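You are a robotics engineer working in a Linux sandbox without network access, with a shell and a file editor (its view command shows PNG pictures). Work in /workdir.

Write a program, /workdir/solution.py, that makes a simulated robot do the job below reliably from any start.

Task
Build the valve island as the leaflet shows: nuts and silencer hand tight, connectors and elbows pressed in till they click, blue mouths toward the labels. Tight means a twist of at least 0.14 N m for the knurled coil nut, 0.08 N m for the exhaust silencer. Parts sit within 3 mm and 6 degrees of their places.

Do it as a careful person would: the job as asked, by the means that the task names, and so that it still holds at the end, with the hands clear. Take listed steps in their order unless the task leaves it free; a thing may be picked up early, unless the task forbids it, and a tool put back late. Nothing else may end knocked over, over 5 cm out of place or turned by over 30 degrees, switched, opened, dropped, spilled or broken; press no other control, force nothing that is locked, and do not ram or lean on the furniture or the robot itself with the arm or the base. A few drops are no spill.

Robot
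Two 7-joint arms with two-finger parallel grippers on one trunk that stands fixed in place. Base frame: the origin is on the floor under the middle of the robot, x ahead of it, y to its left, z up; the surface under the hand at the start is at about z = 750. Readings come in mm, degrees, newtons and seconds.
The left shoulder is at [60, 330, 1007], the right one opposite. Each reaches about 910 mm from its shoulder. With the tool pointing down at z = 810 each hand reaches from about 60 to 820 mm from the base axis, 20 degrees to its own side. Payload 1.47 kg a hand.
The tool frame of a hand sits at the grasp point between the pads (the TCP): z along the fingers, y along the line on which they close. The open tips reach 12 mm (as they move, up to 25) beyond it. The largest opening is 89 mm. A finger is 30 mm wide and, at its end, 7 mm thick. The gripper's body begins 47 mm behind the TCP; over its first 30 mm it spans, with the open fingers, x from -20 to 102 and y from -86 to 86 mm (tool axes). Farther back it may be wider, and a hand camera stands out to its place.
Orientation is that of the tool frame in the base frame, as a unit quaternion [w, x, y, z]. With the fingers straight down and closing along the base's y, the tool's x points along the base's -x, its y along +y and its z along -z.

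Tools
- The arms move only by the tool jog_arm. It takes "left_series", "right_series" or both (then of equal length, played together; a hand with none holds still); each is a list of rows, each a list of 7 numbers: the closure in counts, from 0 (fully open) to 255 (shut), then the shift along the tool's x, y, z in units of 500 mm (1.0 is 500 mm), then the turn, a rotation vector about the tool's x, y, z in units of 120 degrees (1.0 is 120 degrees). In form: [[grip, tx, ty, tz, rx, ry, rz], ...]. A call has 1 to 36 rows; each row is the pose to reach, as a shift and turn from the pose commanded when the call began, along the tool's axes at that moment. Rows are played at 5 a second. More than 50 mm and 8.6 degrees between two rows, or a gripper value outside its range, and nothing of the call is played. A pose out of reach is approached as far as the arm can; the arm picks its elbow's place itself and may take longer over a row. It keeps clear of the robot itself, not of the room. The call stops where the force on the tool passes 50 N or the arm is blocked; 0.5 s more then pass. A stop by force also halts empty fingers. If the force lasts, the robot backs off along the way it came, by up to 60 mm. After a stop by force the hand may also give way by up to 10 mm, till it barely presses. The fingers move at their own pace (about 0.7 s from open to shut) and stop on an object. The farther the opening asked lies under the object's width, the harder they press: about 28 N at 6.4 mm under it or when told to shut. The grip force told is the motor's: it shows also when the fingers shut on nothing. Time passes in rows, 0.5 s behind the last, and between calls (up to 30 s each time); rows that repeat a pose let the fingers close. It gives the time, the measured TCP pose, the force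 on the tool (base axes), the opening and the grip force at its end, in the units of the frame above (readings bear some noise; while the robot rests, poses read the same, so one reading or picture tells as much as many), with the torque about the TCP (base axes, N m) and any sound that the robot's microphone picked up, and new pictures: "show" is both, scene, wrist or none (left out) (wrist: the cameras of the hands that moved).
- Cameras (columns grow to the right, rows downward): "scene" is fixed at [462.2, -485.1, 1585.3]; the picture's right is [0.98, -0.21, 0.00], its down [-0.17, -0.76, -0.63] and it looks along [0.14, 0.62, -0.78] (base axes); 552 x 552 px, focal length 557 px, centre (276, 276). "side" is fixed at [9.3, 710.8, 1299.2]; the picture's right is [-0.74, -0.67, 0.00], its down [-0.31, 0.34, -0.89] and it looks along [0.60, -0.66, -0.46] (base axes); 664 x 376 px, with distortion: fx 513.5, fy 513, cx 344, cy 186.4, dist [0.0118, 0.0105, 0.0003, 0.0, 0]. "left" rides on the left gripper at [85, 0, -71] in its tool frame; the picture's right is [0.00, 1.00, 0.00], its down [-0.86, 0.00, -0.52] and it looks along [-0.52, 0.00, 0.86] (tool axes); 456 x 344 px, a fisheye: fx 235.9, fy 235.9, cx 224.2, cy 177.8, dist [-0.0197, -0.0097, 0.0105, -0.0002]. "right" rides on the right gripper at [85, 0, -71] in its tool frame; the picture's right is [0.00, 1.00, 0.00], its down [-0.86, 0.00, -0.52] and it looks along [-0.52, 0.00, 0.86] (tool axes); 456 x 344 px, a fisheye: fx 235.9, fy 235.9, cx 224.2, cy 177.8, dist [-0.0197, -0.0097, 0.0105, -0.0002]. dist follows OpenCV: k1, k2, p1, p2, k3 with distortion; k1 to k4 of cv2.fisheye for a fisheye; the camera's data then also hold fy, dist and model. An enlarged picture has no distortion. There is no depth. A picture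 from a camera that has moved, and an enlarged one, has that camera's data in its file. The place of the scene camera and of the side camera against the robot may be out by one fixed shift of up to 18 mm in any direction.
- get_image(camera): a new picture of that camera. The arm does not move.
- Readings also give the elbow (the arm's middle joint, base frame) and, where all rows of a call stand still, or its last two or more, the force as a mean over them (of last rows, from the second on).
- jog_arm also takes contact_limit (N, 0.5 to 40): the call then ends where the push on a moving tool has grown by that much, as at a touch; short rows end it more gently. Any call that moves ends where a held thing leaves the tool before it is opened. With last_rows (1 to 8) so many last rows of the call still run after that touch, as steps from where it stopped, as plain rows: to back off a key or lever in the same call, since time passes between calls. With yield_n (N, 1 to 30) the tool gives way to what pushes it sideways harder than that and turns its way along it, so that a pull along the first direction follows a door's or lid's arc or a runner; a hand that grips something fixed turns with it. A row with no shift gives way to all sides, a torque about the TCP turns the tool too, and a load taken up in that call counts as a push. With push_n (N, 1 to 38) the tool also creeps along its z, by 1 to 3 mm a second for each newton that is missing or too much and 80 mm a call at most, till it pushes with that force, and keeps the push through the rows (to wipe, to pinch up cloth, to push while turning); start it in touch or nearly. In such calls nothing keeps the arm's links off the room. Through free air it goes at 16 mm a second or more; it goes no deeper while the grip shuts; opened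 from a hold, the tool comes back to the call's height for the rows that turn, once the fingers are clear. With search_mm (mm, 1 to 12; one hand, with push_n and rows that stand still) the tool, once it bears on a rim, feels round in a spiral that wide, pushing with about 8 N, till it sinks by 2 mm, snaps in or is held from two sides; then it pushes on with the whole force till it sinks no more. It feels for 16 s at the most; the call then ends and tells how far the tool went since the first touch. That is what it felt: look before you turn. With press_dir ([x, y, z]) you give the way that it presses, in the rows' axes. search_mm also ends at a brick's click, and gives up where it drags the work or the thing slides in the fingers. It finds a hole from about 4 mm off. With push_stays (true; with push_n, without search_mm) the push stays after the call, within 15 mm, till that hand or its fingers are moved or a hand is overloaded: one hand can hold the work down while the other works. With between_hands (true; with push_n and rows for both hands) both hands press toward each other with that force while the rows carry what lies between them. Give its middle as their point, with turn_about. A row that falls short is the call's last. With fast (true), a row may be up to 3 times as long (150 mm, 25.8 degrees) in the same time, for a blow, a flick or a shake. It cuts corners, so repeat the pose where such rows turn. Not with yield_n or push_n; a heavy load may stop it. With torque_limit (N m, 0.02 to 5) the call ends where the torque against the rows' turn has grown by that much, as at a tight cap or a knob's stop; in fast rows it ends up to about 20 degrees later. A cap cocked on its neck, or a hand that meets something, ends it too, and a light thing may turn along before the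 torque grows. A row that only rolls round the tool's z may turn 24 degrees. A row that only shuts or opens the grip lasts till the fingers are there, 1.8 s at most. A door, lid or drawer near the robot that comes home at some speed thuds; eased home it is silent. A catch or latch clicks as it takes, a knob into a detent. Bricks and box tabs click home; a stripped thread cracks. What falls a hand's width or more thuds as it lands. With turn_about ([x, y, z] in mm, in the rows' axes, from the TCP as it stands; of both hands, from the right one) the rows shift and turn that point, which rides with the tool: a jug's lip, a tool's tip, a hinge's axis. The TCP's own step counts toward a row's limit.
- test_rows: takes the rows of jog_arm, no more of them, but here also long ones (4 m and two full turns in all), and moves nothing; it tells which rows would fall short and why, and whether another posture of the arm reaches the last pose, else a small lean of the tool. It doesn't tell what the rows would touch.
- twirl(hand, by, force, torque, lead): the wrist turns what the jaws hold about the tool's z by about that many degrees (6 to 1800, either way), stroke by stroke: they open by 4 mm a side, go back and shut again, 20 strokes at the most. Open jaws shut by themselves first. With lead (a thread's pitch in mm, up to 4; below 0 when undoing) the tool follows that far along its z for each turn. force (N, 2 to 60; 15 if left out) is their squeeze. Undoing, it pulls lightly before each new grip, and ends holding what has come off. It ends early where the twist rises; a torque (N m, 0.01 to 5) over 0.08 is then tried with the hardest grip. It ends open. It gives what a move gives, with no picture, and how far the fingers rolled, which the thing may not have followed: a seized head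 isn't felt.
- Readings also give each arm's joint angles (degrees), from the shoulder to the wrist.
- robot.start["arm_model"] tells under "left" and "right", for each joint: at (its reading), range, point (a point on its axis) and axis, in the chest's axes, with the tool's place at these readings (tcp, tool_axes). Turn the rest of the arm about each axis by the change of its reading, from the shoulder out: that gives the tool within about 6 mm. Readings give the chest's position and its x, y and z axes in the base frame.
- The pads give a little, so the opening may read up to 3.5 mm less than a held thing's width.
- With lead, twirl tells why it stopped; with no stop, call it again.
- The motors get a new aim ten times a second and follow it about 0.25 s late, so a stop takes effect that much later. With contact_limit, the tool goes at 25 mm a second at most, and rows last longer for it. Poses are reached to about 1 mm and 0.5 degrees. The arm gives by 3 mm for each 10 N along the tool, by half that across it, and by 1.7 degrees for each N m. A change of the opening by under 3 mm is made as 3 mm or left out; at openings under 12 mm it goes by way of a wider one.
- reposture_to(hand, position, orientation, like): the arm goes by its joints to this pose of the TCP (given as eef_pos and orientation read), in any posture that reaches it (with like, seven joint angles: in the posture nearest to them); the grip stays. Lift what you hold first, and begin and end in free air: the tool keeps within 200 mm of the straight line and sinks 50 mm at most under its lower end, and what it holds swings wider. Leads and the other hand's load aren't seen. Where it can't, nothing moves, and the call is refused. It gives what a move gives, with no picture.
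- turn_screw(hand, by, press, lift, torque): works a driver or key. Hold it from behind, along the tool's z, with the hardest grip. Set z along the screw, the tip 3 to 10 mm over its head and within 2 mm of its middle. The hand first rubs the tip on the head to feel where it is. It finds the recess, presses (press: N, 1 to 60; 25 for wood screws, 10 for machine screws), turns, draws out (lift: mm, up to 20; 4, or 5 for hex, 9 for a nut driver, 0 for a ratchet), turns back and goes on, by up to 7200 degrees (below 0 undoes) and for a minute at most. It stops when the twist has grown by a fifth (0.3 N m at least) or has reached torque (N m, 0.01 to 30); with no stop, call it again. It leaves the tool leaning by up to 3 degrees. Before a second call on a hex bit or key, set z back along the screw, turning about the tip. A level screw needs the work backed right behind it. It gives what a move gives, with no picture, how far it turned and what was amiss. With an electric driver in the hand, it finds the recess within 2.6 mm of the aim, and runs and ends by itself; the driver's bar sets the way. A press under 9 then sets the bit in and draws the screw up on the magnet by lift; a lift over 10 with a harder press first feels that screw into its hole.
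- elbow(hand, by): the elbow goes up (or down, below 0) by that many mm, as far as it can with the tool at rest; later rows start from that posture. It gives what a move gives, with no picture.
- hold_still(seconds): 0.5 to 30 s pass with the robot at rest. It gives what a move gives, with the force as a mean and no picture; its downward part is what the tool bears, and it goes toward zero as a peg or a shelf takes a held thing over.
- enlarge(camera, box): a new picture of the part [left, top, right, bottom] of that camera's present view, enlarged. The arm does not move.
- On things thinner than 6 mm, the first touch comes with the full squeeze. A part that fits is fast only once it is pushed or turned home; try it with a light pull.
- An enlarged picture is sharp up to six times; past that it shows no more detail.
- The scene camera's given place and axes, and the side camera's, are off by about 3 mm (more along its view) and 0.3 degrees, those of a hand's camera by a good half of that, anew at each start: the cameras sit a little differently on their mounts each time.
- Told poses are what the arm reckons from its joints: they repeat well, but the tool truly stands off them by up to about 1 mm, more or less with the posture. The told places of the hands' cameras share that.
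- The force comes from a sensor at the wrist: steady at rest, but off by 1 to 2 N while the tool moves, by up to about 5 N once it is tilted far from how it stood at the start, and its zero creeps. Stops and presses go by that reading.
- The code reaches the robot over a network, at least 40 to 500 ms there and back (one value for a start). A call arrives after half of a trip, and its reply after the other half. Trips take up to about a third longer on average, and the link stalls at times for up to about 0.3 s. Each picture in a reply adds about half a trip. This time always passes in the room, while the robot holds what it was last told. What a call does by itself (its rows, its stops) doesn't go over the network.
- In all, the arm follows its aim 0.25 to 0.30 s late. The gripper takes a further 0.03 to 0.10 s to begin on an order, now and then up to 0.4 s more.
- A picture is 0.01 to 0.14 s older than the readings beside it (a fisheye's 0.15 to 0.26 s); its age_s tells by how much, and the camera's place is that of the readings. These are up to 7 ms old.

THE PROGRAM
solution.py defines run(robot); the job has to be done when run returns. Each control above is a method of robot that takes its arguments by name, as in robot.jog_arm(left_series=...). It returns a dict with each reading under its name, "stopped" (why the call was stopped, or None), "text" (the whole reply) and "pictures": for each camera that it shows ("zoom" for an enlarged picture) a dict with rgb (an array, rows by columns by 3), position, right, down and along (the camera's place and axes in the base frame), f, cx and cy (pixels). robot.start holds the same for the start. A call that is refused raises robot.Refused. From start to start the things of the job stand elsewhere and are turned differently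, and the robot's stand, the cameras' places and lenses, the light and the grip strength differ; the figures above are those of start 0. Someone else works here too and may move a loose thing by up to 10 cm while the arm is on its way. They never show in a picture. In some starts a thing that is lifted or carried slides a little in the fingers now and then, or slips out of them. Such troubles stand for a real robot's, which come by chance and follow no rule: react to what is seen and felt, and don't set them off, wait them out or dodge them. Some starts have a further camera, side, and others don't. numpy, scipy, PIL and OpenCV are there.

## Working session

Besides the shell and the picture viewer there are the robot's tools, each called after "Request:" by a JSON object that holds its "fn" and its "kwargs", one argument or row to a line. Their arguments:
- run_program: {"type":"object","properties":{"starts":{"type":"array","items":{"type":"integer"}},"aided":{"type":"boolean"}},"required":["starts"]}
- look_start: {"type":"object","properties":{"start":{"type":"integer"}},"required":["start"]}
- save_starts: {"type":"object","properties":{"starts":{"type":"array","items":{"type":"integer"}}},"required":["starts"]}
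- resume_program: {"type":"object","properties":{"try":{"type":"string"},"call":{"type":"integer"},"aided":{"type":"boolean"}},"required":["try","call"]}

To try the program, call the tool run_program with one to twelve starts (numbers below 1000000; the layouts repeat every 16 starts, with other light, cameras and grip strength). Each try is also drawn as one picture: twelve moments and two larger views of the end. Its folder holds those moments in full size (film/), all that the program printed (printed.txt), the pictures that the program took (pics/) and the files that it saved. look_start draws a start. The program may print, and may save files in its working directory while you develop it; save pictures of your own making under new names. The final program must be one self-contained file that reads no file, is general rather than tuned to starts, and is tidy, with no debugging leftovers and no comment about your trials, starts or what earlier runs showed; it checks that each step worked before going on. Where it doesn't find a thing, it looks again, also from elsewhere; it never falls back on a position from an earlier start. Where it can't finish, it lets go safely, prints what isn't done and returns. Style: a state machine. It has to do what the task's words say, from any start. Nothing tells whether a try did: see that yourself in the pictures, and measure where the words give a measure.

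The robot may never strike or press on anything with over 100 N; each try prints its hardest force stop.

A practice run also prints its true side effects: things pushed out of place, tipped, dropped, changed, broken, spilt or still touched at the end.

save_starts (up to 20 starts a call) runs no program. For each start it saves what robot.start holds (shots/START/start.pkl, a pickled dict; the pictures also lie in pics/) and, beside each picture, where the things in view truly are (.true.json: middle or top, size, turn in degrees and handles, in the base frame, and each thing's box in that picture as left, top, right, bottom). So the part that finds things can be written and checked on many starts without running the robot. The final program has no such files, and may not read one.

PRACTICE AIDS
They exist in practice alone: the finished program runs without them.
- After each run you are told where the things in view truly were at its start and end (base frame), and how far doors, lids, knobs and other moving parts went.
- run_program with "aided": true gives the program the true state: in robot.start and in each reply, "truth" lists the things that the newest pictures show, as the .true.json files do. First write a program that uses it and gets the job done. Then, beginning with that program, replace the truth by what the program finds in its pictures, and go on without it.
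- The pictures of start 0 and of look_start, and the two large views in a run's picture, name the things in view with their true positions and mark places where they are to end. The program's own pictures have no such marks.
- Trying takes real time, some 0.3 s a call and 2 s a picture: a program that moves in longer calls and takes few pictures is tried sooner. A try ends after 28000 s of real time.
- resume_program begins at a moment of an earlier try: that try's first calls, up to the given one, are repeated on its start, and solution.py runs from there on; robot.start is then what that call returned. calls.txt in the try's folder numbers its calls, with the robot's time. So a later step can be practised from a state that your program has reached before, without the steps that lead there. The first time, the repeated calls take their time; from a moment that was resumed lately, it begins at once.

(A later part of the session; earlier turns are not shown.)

```bash
cd /workdir; cat src/g_job.py
```

```text
# ------------------------------------------------------------------------------------------ the job

SURVEY = ((376, 1110, 0, 330), (511, 1090, 15, 560), (652, 1077, 30, 790))  # tool x, z and lean; the x looked at
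TOUCH, PRESS = 5.0, 28.0
STROKE = 300.0
MOST_MISSES, MOST_SETBACKS, MOST_TRANSFERS = 3, 12, 26   # for one part


class Setback(Exception):
    """A step didn't work out."""


def ensure(condition, trouble):
    if not condition:
        raise Setback(trouble)


class Job:
    """The state machine. Each state takes one step, checks it, and gives the state that follows."""

    def __init__(self, robot):
        self.robot = robot
        self.arms = [Arm(robot, hand) for hand in ("left", "right")]
        self.arm, self.world = self.arms[1], World()
        self.slot = self.transfer = self.target = None
        self.holding = self.calibrated = False
        self.setbacks = self.transfers = self.scans = self.looks = self.misses = 0
        self.failed_picks = []

    def run(self):
        state = self.survey
        while state:
            try:
                state = state()
            except (Setback, self.robot.Refused) as trouble:
                print(f"{state.__name__}: {trouble}")
                self.setbacks += 1
                state = self.recover if self.setbacks < MOST_SETBACKS + 5 else None
        faults = [f"{slot.kind.name} {'not fast' if slot.filled else 'not in place'}" for slot in self.world.slots
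                  if not (slot.filled and (slot.fast or slot.kind is COIL))]
        print("Not done: " + ", ".join(faults) if faults else "The valve island is built.")

    # Getting about

    def use(self, arm):
        if arm is not self.arm:
            self.park()
            self.arm = arm

    def park(self):
        self.travel(np.r_[PARKED, np.clip(self.arm.joints[6], -160, 160)])

    def travel(self, joints):
        arm, opening = self.arm, round(self.arm.width)
        cloud = [hand_points(opening), finger_points(opening)]
        if self.holding:
            cloud.append(carry(self.transfer.held, self.transfer.part.kind.points))
        route = Room(self.world.heights()).route(arm, joints, np.concatenate(cloud))
        ensure(route, "there is no clear way")
        rise, stops, sink = route
        ensure((rise < 1 or arm.lift(rise)) and all(map(arm.swing, stops)) and (sink < 1 or arm.lift(-sink)),
               arm.reply["stopped"] or "the arm didn't get there")

    def go(self, pose, near=None):
        (joints,), reached = self.arm.postures([pose], near, easy=False)
        ensure(reached, "the pose is out of reach")
        self.travel(joints)

    def go_high(self, x, z, lean):
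        """Goes high over the table, in each scan a little elsewhere."""
        aside = (265, 335, 195)[self.scans % 3]
        self.go(shift(x, aside * self.arm.side, z) @ turn(-lean * Y) @ turn(180 * Z) @ DOWN)

    def scan(self):
        """Pictures of the whole table from above."""
        views = []
        for arm in sorted(self.arms, key=lambda arm: arm is not self.arm):
            self.use(arm)
            for x, z, lean, ahead in SURVEY:
                self.go_high(x, z, lean)
                if arm.opening < WIDEST:
                    arm.grip(WIDEST)
                views += [arm.look((ahead, y * arm.side, TABLE), 170) for y in (130, 400)]
        self.scans += 1
        return views

    def views_round(self, point, half, height):
        """Pictures of the point from as nearly above as the arm gets, with the hand turned to three sides."""
        arm, room = self.arm, Room(self.world.heights())
        for share in (0, 0.15, 0.3, 0.5, 0.75, 1):
            over = shift(*point + share * arm.homeward(point))
            poses = [over @ yaw @ DOWN @ shift(-35, 0, -height) for yaw in yaws(360, 20)]
            joints, good = Planner.workable(arm, np.array(poses), room)
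            if good.sum() > 9:
                break
        joints = joints[good][joints[good, 6].argsort()]
        ensure(len(joints), "the place can't be looked at")
        chosen = np.linspace(0, len(joints) - 1, 7).round().astype(int)[1::2]
        views = []
        for posture in joints[chosen[::1 if arm.joints[6] < 0 else -1]]:
            self.travel(posture)
            views.append(arm.look(point, half))
        return views

    def use_nearest(self, point):
        self.use(min(self.arms, key=lambda arm: norm(arm.shoulder - point) - 60 * (arm is self.arm)))

    def look_round(self, point, half=160):
        self.use_nearest(point)
        self.arm.grip(WIDEST)
        views = self.views_round(point, half, 220)
        self.world.examine(views, point)
        return views

    def planner(self):
        return Planner(self.world, self.arms, self.arm, self.world.manifold @ self.slot.seat, self.failed_picks)

    # Finding things

    def survey(self):
        views = self.scan()
        ensure(self.world.map_out(views), "the manifold or the holder strip wasn't found")
        for view in views:
            self.world.update(view)
        return self.calibrate

    def calibrate(self):
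        """Finds how each camera really sits on its hand, and the exact places of the manifold and the strip."""
        world = self.world
        for arm in sorted(self.arms, key=lambda arm: arm is not self.arm):
            self.use(arm)
            self.calibrate_camera()
        middle = carry(world.strip, 84 * X)
        self.use_nearest(middle)
        views = self.views_round(middle, 120, 170)
        others = world.loose_solids()
        strip = fit(STRIP, world.strip, views, others, (3, 3, 0.5, 0, 0, 2), shift(*middle), (6, 4, 2, 1.5, 1))[0]
        strip = best_fit(fit(END_HOLES, way, views, others + placed(STRIP, way), (0.3, 0.3, 0, 0, 0, 0), reaches=(1, 1))
                         for way in (strip, strip @ shift(168) @ turn(180 * Z)))[0]
        world.strip = at_height(strip, STRIP_TOP)
        world.settle()
        world.examine(views, middle)
        self.calibrated = True
        return self.choose

    def calibrate_camera(self):
        """The manifold, seen from three sides, and the shut fingers correct the camera in turn."""
        arm, world = self.arm, self.world
        views = self.views_round(world.middle, 135, 190)
        self.go_high(*SURVEY[-1][:3])
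        arm.grip(0)
        close = arm.look(carry(arm.pose, 15 * Z), 30)
        close.gripper = []
        arm.grip(WIDEST)
        known = views, world.loose_solids(), (3, 3, 0.5, 0, 0, 1), shift(*world.middle)

        def right_way_round(pose):
            ways = pose, pose @ shift(176, -4) @ turn(180 * Z)
            return best_fit(fit(MANIFOLD + FIXTURE, way, *known, (5, 3, 2, 1.5, 1)) for way in ways)

        pose = right_way_round(world.manifold)[0]
        for spread in ((1.5, 1.5, 1.5, 0.2, 0.2, 0.2), (0, 0, 0, 0.4, 0.4, 0.2)):
            pose = fit(MANIFOLD + FIXTURE, at_height(pose, PLATE_TOP), *known, (5, 3, 2, 1.5, 1, 1), spread)[0]
            pose, support = right_way_round(pose)
            ensure(support > 0.4, "the manifold wasn't seen well enough")
            seen, support = fit(SHUT_FINGERS, close.tool, [close], [], (0.8, 0.8, 0, 0, 0, 0), close.tool, (3, 2, 1, 1))
            ensure(support > 0.4, "the fingers weren't seen well enough")
            arm.camera.correction = inv(seen) @ close.tool @ arm.camera.correction
        world.fixture = world.manifold = at_height(pose, PLATE_TOP)
        world.settle()
        world.examine(views, world.middle)

    def search(self):
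        """Looks the whole table over, and more closely at the manifold and where the last part was taken."""
        world = self.world
        world.riddles = []
        for view in self.scan():
            world.update(view)
        self.look_round(world.middle)
        if self.transfer and norm(self.transfer.part.middle - world.middle) > 120:
            self.look_round(self.transfer.part.middle)
        return self.choose

    def look_closer(self):
        """Looks from several sides at the nearest thing that a single picture didn't make out."""
        self.look_round(min(self.world.riddles, key=lambda spot: norm(spot - self.world.middle)))
        return self.choose

    def choose(self):
        world = self.world
        slot = next((slot for slot in world.slots if not slot.filled), None)
        if slot is None:
            return self.review
        if slot is not self.slot:
            self.slot, self.transfers, self.setbacks, self.failed_picks = slot, 0, 0, []
        self.transfers, self.looks = self.transfers + 1, 0
        if self.transfers > MOST_TRANSFERS:
            return self.withdraw
        planner = self.planner()
        self.transfer = (planner.plan([part for part in world.loose if world.is_on_manifold(part)])
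                         or planner.plan([part for part in world.loose if part.kind is slot.kind]))
        if self.transfer:
            return self.reach
        self.transfers += 1
        self.failed_picks = []
        return self.look_closer if world.riddles else self.search

    # Taking a part

    def approach(self):
        transfer = self.transfer
        self.use(transfer.arm)
        self.arm.grip(transfer.grasp.opening)
        self.go(shift(z=APPROACH) @ transfer.pick, transfer.joints)

    def reach(self):
        """Goes over the part, looks at it from close by, and plans again from what that shows; twice at the most."""
        self.approach()
        self.looks += 1
        world, arm, transfer = self.world, self.arm, self.transfer
        sought = transfer.part
        if not sought.lodged:
            world.loose.remove(sought)
        view = arm.look(sought.middle, 65)
        world.update(view)
        found = [part for part in world.loose if part.kind is sought.kind and norm(part.middle - sought.middle) < 20]
        if not found:
            self.look_round(sought.middle)
            return self.choose
        for part in found:
            flat_nut = part.kind is NUT and part.level and part.up[2]
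            if flat_nut and (part.up[2] < 0) != (sought.up[2] < 0 or shows_collar(view, part.pose)):
                part.pose = part.pose @ NUT_FLIP
                world.judge(part, [view], world.fixed_solids() + world.loose_solids(part))
        self.transfer = self.planner().plan(found)
        if not self.transfer:
            return self.choose
        if not (self.transfer.arm is arm and is_near(self.transfer.pick, transfer.pick, 15, 25)
                and abs(self.transfer.joints - arm.joints).max() < 60):
            if self.looks < 2:
                return self.reach
            self.approach()
        return self.shove if self.transfer.place == "aside" else self.grasp

    def descend(self):
        arm, transfer = self.arm, self.transfer
        self.failed_picks.append(transfer.pick)
        arm.opening = transfer.grasp.opening
        arm.move_exactly(shift(z=APPROACH - 15) @ transfer.pick)
        arm.move(transfer.pick, stride=5, contact_limit=TOUCH)
        ensure(arm.pose[2, 3] < transfer.pick[2, 3] + 2.5, "the fingers met something on their way down")

    def shove(self):
        arm, transfer = self.arm, self.transfer
        self.descend()
        arm.move(transfer.tool_over_goal(0), stride=3, contact_limit=2 * TOUCH)
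        back = (transfer.part.pose - transfer.goal)[:3, 3]
        arm.move(shift(*3 * back / norm(back)) @ arm.aim)
        ensure(arm.lift(APPROACH, stride=5, contact_limit=2 * TOUCH), "the hand didn't come free")
        self.look_round(carry(transfer.goal, transfer.part.kind.middle))
        return self.choose

    def grasp(self):
        arm, transfer = self.arm, self.transfer
        self.descend()
        arm.grip(0)
        self.check_grip()
        held = inv(arm.pose) @ transfer.pick @ transfer.held
        transfer.held = shift(*(held - transfer.held)[:3, 3] * (1, 0, 1)) @ transfer.held
        ensure(arm.lift(18, stride=5, contact_limit=12), "the part didn't come free")
        self.failed_picks.pop()
        self.world.loose.remove(transfer.part)
        self.holding = True
        return self.carry

    def check_grip(self):
        ensure(abs(self.arm.width - self.transfer.grasp.width + 0.5) < 3.5, "the part isn't held as it should be")

    def carry(self):
        transfer = self.transfer
        self.check_grip()
        self.go(transfer.tool_over_goal(transfer.hover), transfer.goal_joints)
        self.check_grip()
        self.misses = self.arm.clicks = 0
        self.slot.fast = False
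        return self.align

    # Putting it in place

    def align(self):
        """Measures, in one picture, how the part lies in the fingers and where its goal is."""
        arm, world, transfer = self.arm, self.world, self.transfer
        kind = transfer.part.kind
        view = arm.look(carry(arm.pose @ transfer.held, kind.middle) - transfer.hover / 2 * Z, 60)
        self.check_grip()
        if transfer.place != "table":
            self.measure_hold(view)
        view.gripper += placed(kind.shroud, arm.pose @ transfer.held)
        if transfer.place == "seat":
            seat = self.measure_seat(view)
            transfer.goal = shift(*seat[:3, 3]) @ turn(yaw_of(transfer.goal) * Z) if kind.turns else seat
        elif transfer.place == "hole":
            strip, support = fit(STRIP, world.strip, [view], world.loose_solids(), (1.5, 1.5, 0.6, 0, 0, 0.5),
                                 shift(*transfer.goal[:3, 3]))
            ensure(support > 0.3, "the strip wasn't seen")
            transfer.goal = at_height(strip @ inv(world.strip) @ transfer.goal, strip[2, 3] - kind.sink)
            world.strip = at_height(strip, STRIP_TOP)
        world.update(view)
        ensure(all(norm(part.middle - carry(transfer.goal, kind.middle)) > kind.radius + 15 for part in world.loose),
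               "another part lies in the way")
        ensure(Room(world.heights()).clear(carry(self.tool_at_goal(), hand_points(transfer.grasp.opening)), 2, 2),
               "there is no room for the hand")
        return self.lower

    def measure_hold(self, view):
        """The part lies about as it was taken (an elbow leans in the strip), unless a slid part fits the picture better."""
        transfer = self.transfer
        kind, others = transfer.part.kind, self.world.fixed_solids() + self.world.loose_solids()
        pads = view.tool @ shift(z=finger_tip(transfer.grasp.width) - 8)
        level = pads @ turn(np.degrees(np.arcsin(transfer.pick[2, 0])) * -Y)
        expected = view.tool @ transfer.held
        spread = 1, 0.3, 0.2 + self.misses, 0, 1.5 * (kind is ELBOW and transfer.place == "seat"), 0.5
        pose, support = fit(kind.solids, expected, [view], others, spread, level, (2.5, 1.5, 1))
        if support < 0.8:
            slides = [pads @ shift(x) @ turn(pitch * Y) @ inv(pads) @ expected
                      for x, pitch in ((0, 0), (-6, 0), (6, 0), (0, -15), (0, 15))]
            known = [view], others, (3, 0.3, 3, 0, 6, 0.5), pads, (4, 4, 2.5, 1.5, 1)
            slid, better = best_fit(fit(kind.solids, slide, *known) for slide in slides)
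            if better > support + 0.12:
                pose, support = slid, better
        ensure(support > 0.4, "the part wasn't seen in the fingers")
        transfer.held = inv(view.tool) @ pose
        if kind is NUT and shows_collar(view, pose):
            transfer.flip_nut()
            raise Setback("the nut is upside down")
        planned = inv(transfer.grasp.tool) @ shift(*kind.middle)
        threaded = transfer.place == "seat" and kind.turns
        ensure(is_near(transfer.held @ shift(*kind.middle), planned, 7, 4 if threaded else 12),
               "the part has slid in the fingers")

    def measure_seat(self, view):
        """The seat's pose; a connector's goes by the coil that it plugs onto."""
        world, slot = self.world, self.slot
        others = world.surroundings() + world.loose_solids()
        about = shift(*(world.manifold @ slot.seat)[:3, 3])
        pose, support = fit(world.island(slot), world.manifold, [view], others, (1.5, 1.5, 0.6, 0, 0, 0.4), about)
        ensure(support > 0.3, "the manifold wasn't seen")
        world.manifold = at_height(pose, PLATE_TOP)
        if slot.kind is not CONNECTOR:
            return pose @ slot.seat
        coil = next(other for other in world.slots if other.kind is COIL and other.seat[0, 3] == slot.seat[0, 3])
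        base = fit(COIL.solids, pose @ coil.seat, [view], world.fixed_solids(coil), (0.5, 0.5, 0, 0, 0, 1.5))[0]
        return base @ inv(coil.seat) @ slot.seat

    def tool_at_goal(self):
        """A part with a thread is turned about an upright tool, whichever way it leans in the fingers."""
        transfer = self.transfer
        if transfer.place != "seat" or not transfer.part.kind.turns:
            return transfer.tool_over_goal(0)
        tool = transfer.goal @ transfer.grasp.tool
        return shift(*(transfer.goal - tool @ transfer.held)[:3, 3]) @ tool

    def lower(self):
        """Lowers the part till it touches; the height tells whether it has gone in or stands on a rim."""
        arm, transfer = self.arm, self.transfer
        kind = transfer.part.kind
        self.target = self.tool_at_goal()
        arm.move_exactly(shift(z=transfer.entry + (15 if transfer.place == "table" else 5)) @ self.target)
        beyond = {"seat": 1.5, "hole": 0, "table": 5}[transfer.place]
        arm.move(shift(z=-beyond) @ self.target, stride=1.3, contact_limit=TOUCH if kind.turns else 2 * TOUCH)
        self.check_grip()
        if transfer.place == "table":
            return self.release
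        return self.next_step(self.height() < transfer.entry + 3)

    def feel(self):
        """Feels round for the hole, again on each ledge that the part comes down on."""
        before = self.height()
        self.arm.feel_round()
        self.check_grip()
        return self.next_step(self.height() < before - 2)

    def next_step(self, hopeful):
        """The state that suits the height at which the part bears."""
        if self.transfer.place == "seat" and self.height() <= self.slot.kind.bite:
            return self.fasten
        if self.transfer.place == "hole" and self.height() <= 2.5:
            return self.release
        return self.feel if hopeful else self.back_off

    def height(self):
        """How far the part stands over its goal."""
        return self.arm.pose[2, 3] - self.target[2, 3]

    def back_off(self):
        """Draws the part out for another attempt."""
        arm, transfer = self.arm, self.transfer
        self.misses += 1
        if not arm.move(shift(z=transfer.hover - self.height()) @ arm.pose, stride=5, contact_limit=2 * TOUCH):
            return self.unjam if transfer.place == "seat" and self.misses <= MOST_MISSES else self.release
        ensure(self.misses < MOST_MISSES, "the part doesn't go in")
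        return self.align

    def unjam(self):
        """Lets a part that has jammed in its seat settle, and takes it again with the hand straight over the seat."""
        arm = self.arm
        arm.grip(self.transfer.grasp.opening)
        arm.move(shift(z=max(self.height(), 1)) @ self.target, stride=2)
        arm.grip(0)
        self.check_grip()
        arm.move(self.target, stride=1.3, contact_limit=TOUCH)
        return self.fasten

    def fasten(self):
        kind = self.slot.kind
        return self.press if kind.clicks else self.screw if kind.turns else self.release

    def press(self):
        """Presses the part in till it clicks."""
        arm = self.arm
        for force in (PRESS, PRESS + 10):
            arm.lift(-self.height() - 18, stride=1.0, contact_limit=force)
            arm.move(arm.pose)
            if arm.clicks:
                self.slot.fast = True
                return self.release
        return self.back_off

    def screw(self):
        """Turns the part down stroke by stroke, till it has twice borne more than its twist.

        One that only spins is taken off again; if it is a nut, it will be tried the other way up.
        """
        arm, kind = self.arm, self.slot.kind
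        self.holding = False
        strokes, borne = round(kind.turns * 360 / STROKE), 0
        for stroke in range(strokes + 9):
            axis, fast = self.transfer.held[0, 3] * (stroke == 0), stroke > strokes + 3
            if not arm.roll(min(self.wrist_room(), STROKE), 1, axis, fast, torque_limit=1.15 * kind.twist):
                borne += 1
                if borne == 2:
                    self.slot.fast = True
                    return self.release
                arm.roll(min(self.wrist_room(), 180), axis=axis)
            self.regrip()
        self.holding = arm.lift(15, stride=5, contact_limit=2 * TOUCH)
        if kind is NUT:
            self.transfer.flip_nut()
        raise Setback("the thread doesn't get tight")

    def wrist_room(self):
        return 165 - self.arm.joints[6] * self.arm.screw_sense

    def regrip(self):
        """Lets go, turns back on the seat's axis, and takes the part again."""
        arm, transfer = self.arm, self.transfer
        arm.grip(transfer.grasp.opening)
        upright = turn(yaw_of(arm.aim @ inv(transfer.grasp.tool)) * Z)
        arm.move(shift(*transfer.goal[:3, 3] + 1.3 * Z) @ upright @ transfer.grasp.tool)
        arm.roll(self.wrist_room() - STROKE)
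        arm.grip(0)
        self.check_grip()

    def release(self):
        arm, transfer = self.arm, self.transfer
        arm.grip(transfer.grasp.opening)
        self.holding = False
        if transfer.place != "seat":
            self.world.loose.append(transfer.settled())
        ensure(arm.lift(APPROACH - 10, stride=12), "the hand didn't come free")
        return self.inspect if transfer.place == "seat" else self.choose

    def inspect(self):
        slot = self.slot
        view = self.arm.look(carry(self.world.manifold @ slot.seat, slot.kind.middle), 60)
        self.measure_seat(view)
        ensure(self.sits_well(slot, [view]), "the part doesn't sit in its place")
        slot.filled = True
        return self.choose

    def sits_well(self, slot, views):
        seat = self.world.manifold @ slot.seat
        pose, support = fit(slot.kind.solids, seat, views, self.world.fixed_solids(slot) + self.world.loose_solids(),
                            (0.3, 0.3, 2, 0.5, 0.5, 3 * bool(slot.kind.period)))
        return support > 0.35 and is_near(seat, pose, 2.8, 6)

    # Setbacks and the end

    def recover(self):
        """Empties the hand, takes it up, and looks for what may have moved."""
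        arm, transfer = self.arm, self.transfer
        if self.holding and arm.width > 4:
            return self.put_down
        self.holding = False
        if transfer and arm.opening < transfer.grasp.opening:
            arm.grip(transfer.grasp.opening)
        for share in (0, 0.2, 0.4):
            if arm.pose[2, 3] < TABLE + 130:
                above = shift(*share * arm.homeward(arm.pose[:3, 3])) @ at_height(arm.pose, TABLE + 140)
                arm.move(above, stride=5, contact_limit=PRESS)
        if self.setbacks >= MOST_SETBACKS:
            return self.withdraw
        return self.search if self.calibrated else self.survey

    def put_down(self):
        """Takes a part that can't be fitted as it is held back to the table; failing that, sets it down on the spot."""
        arm = self.arm
        transfer = self.setbacks < MOST_SETBACKS + 2 and self.planner().to_table(self.transfer)
        if transfer:
            transfer.grasp = replace(transfer.grasp, width=arm.width + 0.5)
            self.transfer = transfer
            return self.carry
        arm.lift(TABLE + 25 - arm.pose[2, 3], stride=5, contact_limit=TOUCH)
        self.holding = False
        return self.recover

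    def review(self):
        """Looks the island over once more; the coils are hidden under the parts that they bear."""
        world = self.world
        views = self.look_round(world.middle + 20 * Z, 130)
        world.manifold = fit(world.island(), world.manifold, views, world.surroundings(), (1.5, 1.5, 0.6, 0, 0, 0.4),
                             shift(*world.middle))[0]
        for slot in world.slots:
            slot.filled = slot.kind is COIL or self.sits_well(slot, views)
        return self.withdraw

    def withdraw(self):
        self.park()


def run(robot):
    Job(robot).run()
```

```bash
cd /workdir; cat src/b_shapes.py; cat src/e_arm.py; cat dev/inject2.py
```

```text
# ------------------------------------------------------------------------------------------ shapes

GREEN, BLACK, WHITE, RED, BLUE, YELLOW, BROWN, METAL, ANY = range(9)


@dataclass(eq=False)
class Solid:
    """A convex piece of a thing. A mark has no body: it is a line drawn on a piece of the same colour."""
    colour: int
    points: np.ndarray
    planes: np.ndarray
    mark: bool = False

    def __post_init__(self):
        self.middle = (self.points.min(0) + self.points.max(0)) / 2
        self.radius = 0 if self.mark else norm(self.points - self.middle).max()


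def solid_round(colour, points, mark=False):
    planes = np.zeros((0, 4)) if mark else np.unique(ConvexHull(points).equations.round(5), axis=0)
    return Solid(colour, np.unique(points, axis=0), planes, mark)


def block(colour, x, y, z, bevel=0.0, mark=False):
    corners = np.array(list(product(x, y, z)), float)
    inward = np.sign(corners.mean(0) - corners) * bevel
    return solid_round(colour, np.concatenate([corners + inward * (1 - axis) for axis in (X, Y, Z)]), mark)


def rod(colour, profile, at=(0, 0, 0), axis=2, sides=20, mark=False):
    """A round or many-sided piece from (radius, height) pairs."""
    angle = np.arange(sides) * 2 * np.pi / sides
    rings = [np.c_[radius * np.cos(angle), radius * np.sin(angle), np.full(sides, height)] for radius, height in profile]
    return solid_round(colour, np.roll(np.concatenate(rings), axis + 1, 1) + at, mark)


def circle(colour, radius, at):
    return rod(colour, [(radius, 0)], at, mark=True)


def placed(solids, pose):
    back = inv(pose)
    return [Solid(solid.colour, carry(pose, solid.points), solid.planes @ back, solid.mark) for solid in solids]


def cast(solids, origins, directions):
    """The colour that each ray meets first (the table's where it meets nothing), and how far along the ray."""
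    origins = np.broadcast_to(origins, directions.shape)
    directions = directions / norm(directions)[:, None]
    colour, far = np.full(len(directions), GREEN), np.full(len(directions), np.inf)
    square, ahead = (origins ** 2).sum(1), (origins * directions).sum(1)
    for solid in solids:
        if solid.mark:
            continue
        middle, normals = solid.middle, solid.planes[:, :3].T
        miss = square - origins @ (2 * middle) + middle @ middle - (directions @ middle - ahead) ** 2
        rays = np.flatnonzero(miss < solid.radius ** 2)
        if len(rays):
            rate = (directions[rays] @ normals).astype(np.float32) + 1e-12
            cross = -(origins[rays] @ normals + solid.planes[:, 3]).astype(np.float32) / rate
            enter, leave = np.where(rate < 0, cross, 0).max(1), np.where(rate > 0, cross, np.inf).min(1)
            hit = (enter < leave) & (enter < far[rays])
            colour[rays[hit]], far[rays[hit]] = solid.colour, enter[hit]
    return colour, far


# The manifold's origin is at the foot of its first stem; x runs toward the exhaust, y away from the labels.
PLATE_TOP = TABLE + 32
STATIONS = (0, 45, 90, 135)
EXHAUST = (181, -6)
MANIFOLD = [block(METAL, (-30, 206), (-52, 48), (-26, 0), 0.5), circle(METAL, 5.8, (*EXHAUST, 0)),
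            block(METAL, (-29.9, 205.9), (-51.9, 47.9), (0, 0), mark=True)]
MANIFOLD += [solid for x in STATIONS for solid in (rod(METAL, [(4.3, 0), (4.3, 30)], (x, 0, 0)),
                                                   rod(YELLOW, [(4, 30), (4, 37.2), (3.2, 38)], (x, 0, 0)),
                                                   rod(YELLOW, [(7.5, 0), (7.5, 2.7), (7.2, 3)], (x, -32, 0)),
                                                   rod(ANY, [(4.2, 2.9), (4.2, 3.1)], (x, -32, 0)))]
MANIFOLD += [block(METAL, (x + fin - 1.2, x + fin + 1.2), (27.5, 41.5), (0, 4)) for x in STATIONS for fin in (-13, 13)]
FIXTURE = [block(BLACK, (-47, 223), (-69, 65), (-32, -26), 1)]
FIXTURE += [rod(ANY, [(6.5, -26), (6.5, -24)], (x, y, 0), sides=8) for x in (-38, 214) for y in (-60, 56)]
FIXTURE += [block(BROWN, x, y, (-26, -14)) for x, y in product([(-20, 0), (176, 196)], [(-60, -53), (49, 56)])]
FIXTURE += [block(BROWN, x, y, (-26, -14)) for x, y in product([(-38, -31), (207, 214)], [(-42, -22), (18, 38)])]

# The holder strip's origin is at the mouth of its first small hole.
STRIP_TOP = TABLE + 22
SMALL_HOLES, LARGE_HOLE = (0, 42, 84, 126), 167.5
END_HOLES = [circle(WHITE, 4.3, (0, 0, 0)), circle(WHITE, 5.2, (LARGE_HOLE, 0, 0))]
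STRIP = [block(WHITE, (-21, 189), (-17, 17), (-22, 0), 1), block(ANY, (-37, 205), (-11, 11), (-22, -17)),
         block(WHITE, (-20.8, 188.8), (-16.8, 16.8), (0, 0), mark=True), *END_HOLES,
         *(circle(WHITE, 4.3, (x, 0, 0)) for x in SMALL_HOLES[1:])]


def leaflet_solid(width):
    """The leaflet is a tent; its origin is at the middle of its front foot line."""
    section = ((0, 0), (150, 255), (230, 0))
    return solid_round(ANY, np.array([(x, y, z) for x, z in section for y in (-width / 2, width / 2)]))


@dataclass(eq=False)
class Kind:
    """A kind of loose part, in its own frame: z points up and y away from the labels where it is fitted."""
    name: str
    solids: list
    rests: list           # the sides that may be up when it lies loose, the usual one first
    period: float         # it looks the same after this turn about z; 0 for a round part
    pinches: list         # across x, y and z: the middle between the pads and the width there
    hold: tuple           # for fitting it: the finger tips' y and z, and the side of y that the camera sees it best from
    seats: list           # where it belongs on the manifold
    entry: float          # how far over its seat it meets the manifold
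    bite: float           # it has gone in if it bears no higher than this over its seat
    leans: tuple = (0,)   # how far the hand may lean toward the labels as it fits it
    holes: tuple = ()     # the holes of the strip that keep it upright
    depth: float = 0.0    # how deep it stands in them
    sink: float = 0.0     # how far its foot is under the surface when a slanted grip lets go of it
    turns: float = 0.0    # the turns of its thread
    twist: float = 0.0    # the twist (N m) that it has to bear
    clicks: bool = False

    def __post_init__(self):
        self.points = np.concatenate([solid.points for solid in self.solids if not solid.mark])
        self.middle = (self.points.min(0) + self.points.max(0)) / 2
        self.radius = norm(self.points - self.middle).max()
        self.colours = sorted({solid.colour for solid in self.solids})
        self.shroud = [solid_round(ANY, solid.points + 2 * np.sign(solid.points - solid.middle))
                       for solid in self.solids if not solid.mark]

    @cached_property
    def skin(self):
        """Patches of the surface, round the middle: their places, their normals scaled by area, and their colours."""
        solids = [solid for solid in self.solids if not solid.mark]
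        points = RANDOM.uniform(self.points.min(0) - 1, self.points.max(0) + 1, (100000, 3))
        outside = [points @ solid.planes[:, :3].T + solid.planes[:, 3] for solid in solids]
        distances = np.array([values.max(1) for values in outside])
        faces = np.array([np.c_[solid.planes[values.argmax(1), :3], np.full(len(points), solid.colour)]
                          for solid, values in zip(solids, outside)])
        on = np.flatnonzero(abs(distances.min(0)) < 0.6)
        dots = np.c_[points[on] - self.middle, faces[distances.argmin(0)[on], on]]
        _, patch, counts = np.unique((dots * (*[4 / self.radius] * 3, 0.8, 0.8, 0.8, 1)).round(), axis=0,
                                     return_inverse=True, return_counts=True)
        sums = np.transpose([np.bincount(patch.ravel(), column) for column in dots.T])[counts > 5]
        counts = counts[counts > 5, None]
        return sums[:, :3] / counts, sums[:, 3:6] / len(on), (sums[:, 6:] / counts).astype(int).ravel()

    def resting(self, up):
        """The pose with this side up, its middle over the origin and its lowest point at height zero."""
        side = X if abs(up[0]) < 0.5 else Z
        pose = inv(frame_of(side, np.cross(up, side), up)) @ shift(*-self.middle)
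        return shift(z=-carry(pose, self.points)[:, 2].min()) @ pose


COIL = Kind(
    "coil",
    [block(BLACK, (-11, 11), (-15.2, 15.2), (0, 30), 0.8), block(BLACK, (-11, 11), (14, 45), (0, 12), 0.8),
     block(YELLOW, (-5.5, 5.5), (24, 38.3), (12, 20), 0.4), block(WHITE, (-8.5, 8.5), (-15.25, -15.1), (9, 21)),
     circle(BLACK, 4.8, (0, 0, 30)), circle(BLACK, 4.8, (0, 0, 0)),
     block(BLACK, (-10.8, 10.8), (-15, 15), (30, 30), mark=True)],
    rests=[Z, X, -X, Y, -Z], period=360, pinches=[((0, 3, 14), 22), ((0, 15, 8), 60), ((0, 0, 15), 30)],
    hold=(0, 10, 1), seats=[(x, 0, 0) for x in STATIONS], entry=38, bite=1.5)
NUT = Kind(
    "nut",
    [rod(RED, [(9.8, 2), (10.15, 2.4), (10.15, 12.6), (9.8, 13)]), rod(RED, [(7, 0), (7, 2)]),
     *(circle(RED, radius, z * Z) for radius, z in ((5, 13), (10, 13), (5, 0), (7, 0), (10, 2)))],
    rests=[Z, X, -Z], period=0, pinches=[((0, 0, 6.5), 21), ((0, 0, 6.5), 21), ((0, 0, 6.5), 13)],
    hold=(0, 2, 1), seats=[(x, 0, 30) for x in STATIONS], entry=8, bite=7.4, sink=-7, turns=6, twist=0.14)
SILENCER = Kind(
    "silencer",
    [rod(BROWN, [(8, 12.8), (8, 37), (7, 39)]), rod(YELLOW, [(7.7, 7.3), (7.7, 12.8)]),
     rod(YELLOW, [(4, 0), (4.8, 0.8), (4.8, 7.3)]), circle(BROWN, 7, (0, 0, 39))],
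    rests=[X, -Z, Z], period=0, pinches=[((0, 0, 24), 16), ((0, 0, 24), 16), ((0, 0, 19.5), 39)],
    hold=(0, 18, 1), seats=[(*EXHAUST, -7.3)], entry=7.3, bite=5.8, holes=(LARGE_HOLE,), depth=7.3, sink=7.3,
    turns=3, twist=0.08)
CONNECTOR = Kind(
    "connector",
    [block(WHITE, (-11, 11), (-13.4, 13.4), (0, 22), 1.2), block(WHITE, (-10.2, 10.2), (-13.4, 13.4), (0, 3), 0.2),
     rod(BLACK, [(5.7, 22), (6.3, 26), (5.2, 27)], sides=6),
     *(block(YELLOW, (-4.5, 4.5), (y - 1.6, y + 1.6), (21.9, 22.1)) for y in (-10, 10)),
     block(WHITE, (-6, 6), (-7.5, 7.5), (0, 0), mark=True)],
    rests=[X, Z, Y, -Z], period=180, pinches=[((0, 0, 12), 22), ((0, 0, 12), 27), ((0, 0, 13.5), 27)],
    hold=(3, 6, 1), seats=[(x, 31, 12) for x in STATIONS], entry=8, bite=7.3, clicks=True)
ELBOW = Kind(
    "elbow",
    [rod(BLACK, [(6.9, 16.5), (6.9, 37.1), (4.5, 40)]), rod(BLACK, [(3.1, 0), (3.9, 0.8), (3.9, 16.5)]),
     rod(BLACK, [(6.7, -18), (6.7, 0)], (0, 0, 32), axis=1), circle(BLACK, 4.5, (0, 0, 40)),
     rod(BLUE, [(6.3, -22), (7.1, -21), (7.1, -19), (6.3, -18)], (0, 0, 32), axis=1),
     rod(BLACK, [(2.9, -22.05), (2.9, -21.9)], (0, 0, 32), axis=1)],
    rests=[X, -X, Y], period=360, pinches=[((0, -4, 30), 14), ((0, -7.6, 32), 28.7), ((0, 0, 20), 40)],
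    hold=(-3, 22, -1), seats=[(x, -32, -13) for x in STATIONS], entry=16, bite=4, leans=(0, 9),
    holes=SMALL_HOLES, depth=16, sink=7, clicks=True)
KINDS = (COIL, NUT, SILENCER, CONNECTOR, ELBOW)
NUT_FLIP = shift(*2 * NUT.middle) @ turn(180 * X)   # turns a nut over in its place


@dataclass(eq=False)
class Part:
    kind: Kind
    pose: np.ndarray
    lodged: bool = False  # it doesn't lie level on the table or stand in the strip

    @property
    def middle(self):
        return carry(self.pose, self.kind.middle)

    @property
    def solids(self):
        return placed(self.kind.solids, self.pose)

    @property
    def level(self):
        return abs(self.pose[2, :3]).max() > 0.9999

    @property
    def up(self):
        """The side that is nearest to being up."""
        axis = abs(self.pose[2, :3]).argmax()
        return np.eye(3)[axis] * np.sign(self.pose[2, axis])


def finger_tip(opening):
    """How far the finger tips stand out beyond the tool point."""
    return np.sqrt(55 ** 2 - (opening / 2 - 9) ** 2) - 30.04


def finger_boxes(opening):
    """Plate, rounded tip, rib, knuckle and link of both fingers, as x, y and z ranges in the tool's frame."""
    pad, tip = opening / 2, finger_tip(opening)
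    boxes = [((-16, 16), (pad, pad + 7), (tip - 39, tip - 2.8)),
             ((-13.2, 13.2), (pad, pad + 7), (tip - 2.8, tip)),
             ((-8, 8), (pad + 7, pad + 13.5), (tip - 39, tip - 8.5)),
             ((-15, 15), (pad - 1, pad + 19), (tip - 58, tip - 39)),
             ((-15, 15), (pad, 53 + 0.74 * pad), (-62, tip - 48))]
    return boxes + [(x, (-y[1], -y[0]), z) for x, y, z in boxes]


# The shut fingers' ends as their camera sees them: the plates, the ribs, and the part that isn't looked at.
SHUT_FINGERS = placed([block(BLACK, (-15, 14), (-6.25, 6.25), (-25, 0.3)), block(BLACK, (-8, 8), (-13, 13), (-25, -11.5)),
                       block(ANY, (-60, 16), (-40, 40), (-60, -24))], shift(z=finger_tip(0)))

# The gripper's body, its flange, the camera with its strut, and the box on the other side.
HAND_BOXES = [((-21, 27), (-52, 52), (-160, -45)), ((-40, 40), (-58, 58), (-190, -150)),
              ((70, 106), (-13, 13), (-94, -64)), ((27, 80), (-10, 10), (-125, -85)),
              ((-53, -21), (-20, 20), (-115, -79))]


# ------------------------------------------------------------------------------------------ arms

WIDEST = 88.9
PARKED = (-25, -42, 0, 144, 0, 78)
EASY_RANGE = (-170, -110, -30, 30, -125, 12, -168), (170, 112, 30, 160, 125, 170, 168)


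class Camera:
    """A hand's camera: its lens, its told place on the tool, what that is off by, and how it sees the table."""

    def __init__(self, picture, tool):
        self.focal, self.centre = picture["f"], np.array([picture["cx"], picture["cy"]])
        self.size = np.array(picture["rgb"].shape[1::-1])
        self.mount = inv(tool) @ frame_of(picture["right"], picture["down"], picture["along"], picture["position"])
        self.correction = np.eye(4)
        self.table = np.array([-0.46, -0.14, 4.7], np.float32)

    def box(self, tool, point, half):
        """The part of the fisheye picture that shows this far round the point."""
        local = carry(inv(tool @ self.mount), point)
        aside = norm(local[:2]) + 1e-6
        pixel = self.centre + self.focal * np.arctan2(aside, local[2]) * local[:2] / aside
        reach = np.clip(self.focal * np.arctan(half / norm(local)), 40, 130)
        pixel = np.clip(pixel, reach, self.size - reach)
        return [int(value) for value in (*(pixel - reach), *(pixel + reach))]


class Arm:
    """One arm with its gripper and its camera."""

    def __init__(self, robot, hand):
        self.robot, self.hand = robot, hand
        self.side = 1 if hand == "left" else -1
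        self.kinematics = Kinematics(robot.start, hand)
        self.screw_sense = np.sign(self.kinematics.axes[6] @ self.kinematics.tool[:3, 2])
        self.shoulder = self.kinematics.points[0]
        self.parked_hand = self.kinematics.forward(np.r_[PARKED, 0])[0][0, :3, 3]
        self.clicks = 0
        self.read(robot.start)
        self.aim, self.opening = self.pose, WIDEST
        self.camera = Camera(robot.start["pictures"][hand], self.pose)

    def read(self, reply):
        self.reply = reply
        self.pose = shift(*reply[self.hand + "_eef_pos"])
        self.pose[:3, :3] = Rotation.from_quat(np.roll(reply[self.hand + "_orientation"], -1)).as_matrix()
        self.joints = np.array(reply[self.hand + "_joint angles"])
        self.width = reply[self.hand + "_gripper_width"]
        self.clicks += "snap" in reply.get("text", "")

    def homeward(self, point):
        """The level way from the point to where this arm works best."""
        return (450 * X + 250 * self.side * Y - point) * (1, 1, 0)

    def postures(self, poses, near=None, easy=True):
        """The postures for these poses of the tool, and whether each is one that the arm can take, or work in easily."""
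        poses, model = np.array(poses), self.kinematics
        seeds = np.zeros((len(poses), 7)) + ((0, 15, 0, 105, 0, 55, 0) if near is None else near)
        if near is None:
            wrist = carry(poses, [-240 * Z])[:, 0] - model.points[0]
            seeds[:, 0] = np.degrees(np.arctan2(wrist[:, 1], wrist[:, 0])) * model.axes[0, 2]
            tools, _, axes = model.forward(seeds)
            seeds[:, 6] = (turn_vector(poses @ inv(tools)) * axes[:, 6]).sum(1)
        joints, reached = model.inverse(poses, seeds, upright=near is None)
        low, high = EASY_RANGE if easy else (model.low, model.high)
        return joints, reached & ((joints >= low) & (joints <= high)).all(1)

    def play(self, steps, **limits):
        """Plays rows of shifts and turns from the present aim; tells whether they ran to their end."""
        closure = float(np.clip(255 * (1 - self.opening / WIDEST), 0, 255))
        rows = [[closure, *map(float, np.divide(step, [500] * 3 + [120] * 3))] for step in steps]
        self.read(self.robot.jog_arm(**{self.hand + "_series": rows}, **limits))
        stop, end = self.reply["stopped"] or "", self.aim @ nudge(steps[-1])
        done = not stop and "out of reach" not in self.reply["text"] and "push_n" not in limits
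        if "on the row's line" in stop:
            line, gone = (end - self.aim)[:3, 3], (self.pose - self.aim)[:3, 3]
            self.aim = shift(*line * (line @ gone) / (line @ line + 1e-9) - gone) @ self.pose
        else:
            self.aim = end if done else self.pose
        return done

    def move(self, pose, stride=40, **limits):
        """Goes straight to the pose; tells whether nothing stopped it."""
        way = inv(self.aim) @ pose
        way = np.r_[way[:3, 3], turn_vector(way)]
        count = int(np.clip(np.ceil(max(norm(way[:3]) / stride, norm(way[3:]) / 7)), 1, 35))
        return self.play([way * min(row / count, 1) for row in range(1, count + 2)], **limits)

    def move_exactly(self, pose):
        """Goes to the pose, a second time if it lands farther off than the arm's scatter explains."""
        if self.move(pose) and norm((pose - self.pose)[:2, 3]) > 1:
            self.aim = self.pose
            self.move(pose)

    def feel_round(self):
        """Bears down lightly and circles till what is held sinks in."""
        self.play([np.zeros(6)] * 2, push_n=4, search_mm=3, press_dir=(-self.pose[2, :3]).tolist())

    def lift(self, height, stride=40, **limits):
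        return self.move(shift(z=height) @ self.aim, stride, **limits)

    def roll(self, angle, lead=0.0, axis=0.0, fast=False, **limits):
        """Turns about a line along the tool's z, at this x, and follows a thread's lead."""
        stride = 25.5 if fast else 23.5 if abs(axis) < 1.5 else 8.5
        angles = np.linspace(0, angle, int(abs(angle) // stride) + 2)[1:]
        return self.play([np.r_[axis * X - carry(turn(step * Z), axis * X) + lead * step / 360 * Z, step * Z]
                          for step in angles], fast=fast, **limits)

    def grip(self, opening):
        self.opening = opening
        self.play([np.zeros(6)] * 2)

    def swing(self, joints):
        """Goes to the posture by the joints; tells whether nothing stopped it."""
        start = self.joints
        hops = int(abs(joints - start).max() // 130) + 1
        for hop in range(1, hops + 1):
            like = start + (joints - start) * hop / hops
            pose = self.kinematics.forward(like)[0][0]
            try:
                self.read(self.robot.reposture_to(
                    hand=self.hand, position=pose[:3, 3].tolist(), like=like.tolist(),
                    orientation=np.roll(Rotation.from_matrix(pose[:3, :3]).as_quat(), 1).tolist()))
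                self.aim = self.pose if self.reply["stopped"] else pose
            except self.robot.Refused:
                self.follow(like)
            if self.reply["stopped"]:
                return False
        return True

    def follow(self, joints):
        """Leads the tool along the way that it takes when the joints go to the posture."""
        count = int(abs(joints - self.joints).max() // 30) + 1
        for pose in self.kinematics.forward(np.linspace(self.joints, joints, count + 1)[1:])[0]:
            if not self.move(pose):
                break

    def look(self, point, half):
        """A picture of this far round the point, taken once the arm has come to rest."""
        self.read(self.robot.hold_still(seconds=0.8))
        reply = self.robot.enlarge(camera=self.hand, box=self.camera.box(self.pose, point, half))
        return View(reply["pictures"]["zoom"], self.pose, self.width, self.camera)

# ---- practice only: turns a nut over on purpose, three times, and blinds the collar test in turn
_shows, _update, _plan_, _release, _choose, _flip = shows_collar, World.update, Planner.plan, Job.release, Job.choose, Transfer.flip_nut
S = dict(forced=False, reversed=0, caught=0, at=None)
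def _plain(): return norm(JOB.world.manifold[:2, 3] - (562, 62)) < 10
def shows_collar(view, pose):
    real, who = _shows(view, pose), sys._getframe(1).f_code.co_name
    said = real
    if not _plain():
        if not S['forced']: said = True
        elif S['reversed'] == 2 and S['caught'] == 0 and who == 'reach': said = False
        elif S['reversed'] == 3 and S['caught'] == 1: said = False
    log(f'    COLLAR #{SPY.n} {who} real {real} said {said}', truth_of(NUT, carry(pose, NUT.middle)))
    return said
def update_(self, view):
    _update(self, view)
    if sys._getframe(1).f_code.co_name == 'reach' and not _plain() and S['forced'] and S['reversed'] < 3:
        for p in self.loose:
            if p.kind is NUT and not p.up[2] and norm(p.middle - JOB.transfer.part.middle) < 20: p.pose = p.pose @ NUT_FLIP; log('INJECT reversed')
def plan_(self, parts):
    if S['at'] is not None and not _plain(): parts = [p for p in parts if norm(p.middle - S['at']) < 45] or parts
    return _plan_(self, parts)
def release_(self):
    t = self.transfer
    if t.part.kind is NUT and t.place == 'table':
        S['at'] = t.settled().middle
        if t.part.up[2] and not t.settled().up[2]: S['forced'] = True
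        elif not t.part.up[2] and t.settled().up[2] and S['forced'] and S['reversed'] < 3: S['reversed'] += 1
        log('INJECT state', S)
    return _release(self)
def flip_(self): S['caught'] += 1; log('INJECT caught'); _flip(self)
def choose_(self):
    if self.world.slots[7 if _plain() else 4].filled: return self.withdraw
    return _choose(self)
release_.__name__, choose_.__name__ = 'release', 'choose'
World.update, Planner.plan, Job.release, Job.choose, Transfer.flip_nut = update_, plan_, release_, choose_, flip_
```

```bash
cd /workdir; ls runs | tail -12; for s in 97 110 136; do echo == $s; cat runs/045_start$s/printed.txt | head -60; done
```

```text
043_start162
043_start165
043_start166
043_start168
044_start163
044_start167
044_start171
044_start173
045_start110
045_start136
045_start167
045_start97
== 97
grasp: the part isn't held as it should be
grasp: the part isn't held as it should be
grasp: the part isn't held as it should be
grasp: the part isn't held as it should be
Not done: nut not in place, nut not in place, nut not in place, silencer not in place, connector not in place, connector not in place, connector not in place, connector not in place, elbow not in place, elbow not in place, elbow not in place, elbow not in place
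== 110
grasp: the part isn't held as it should be
grasp: the part isn't held as it should be
grasp: the part isn't held as it should be
grasp: the part isn't held as it should be
grasp: the part isn't held as it should be
grasp: the part isn't held as it should be
grasp: the part isn't held as it should be
grasp: the part isn't held as it should be
grasp: the part isn't held as it should be
grasp: the part isn't held as it should be
grasp: the part isn't held as it should be
grasp: the part isn't held as it should be
Not done: nut not in place, nut not in place, nut not in place, nut not in place, silencer not in place, connector not in place, connector not in place, connector not in place, connector not in place, elbow not in place, elbow not in place, elbow not in place, elbow not in place
== 136
grasp: the part isn't held as it should be
grasp: the part isn't held as it should be
grasp: the part isn't held as it should be
grasp: the part isn't held as it should be
grasp: the part isn't held as it should be
grasp: the part isn't held as it should be
grasp: the part isn't held as it should be
grasp: the part isn't held as it should be
grasp: the part isn't held as it should be
grasp: the part isn't held as it should be
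grasp: the part isn't held as it should be
grasp: the part isn't held as it should be
Not done: nut not in place, nut not in place, nut not in place, nut not in place, silencer not in place, connector not in place, connector not in place, connector not in place, connector not in place, elbow not in place, elbow not in place, elbow not in place, elbow not in place
```

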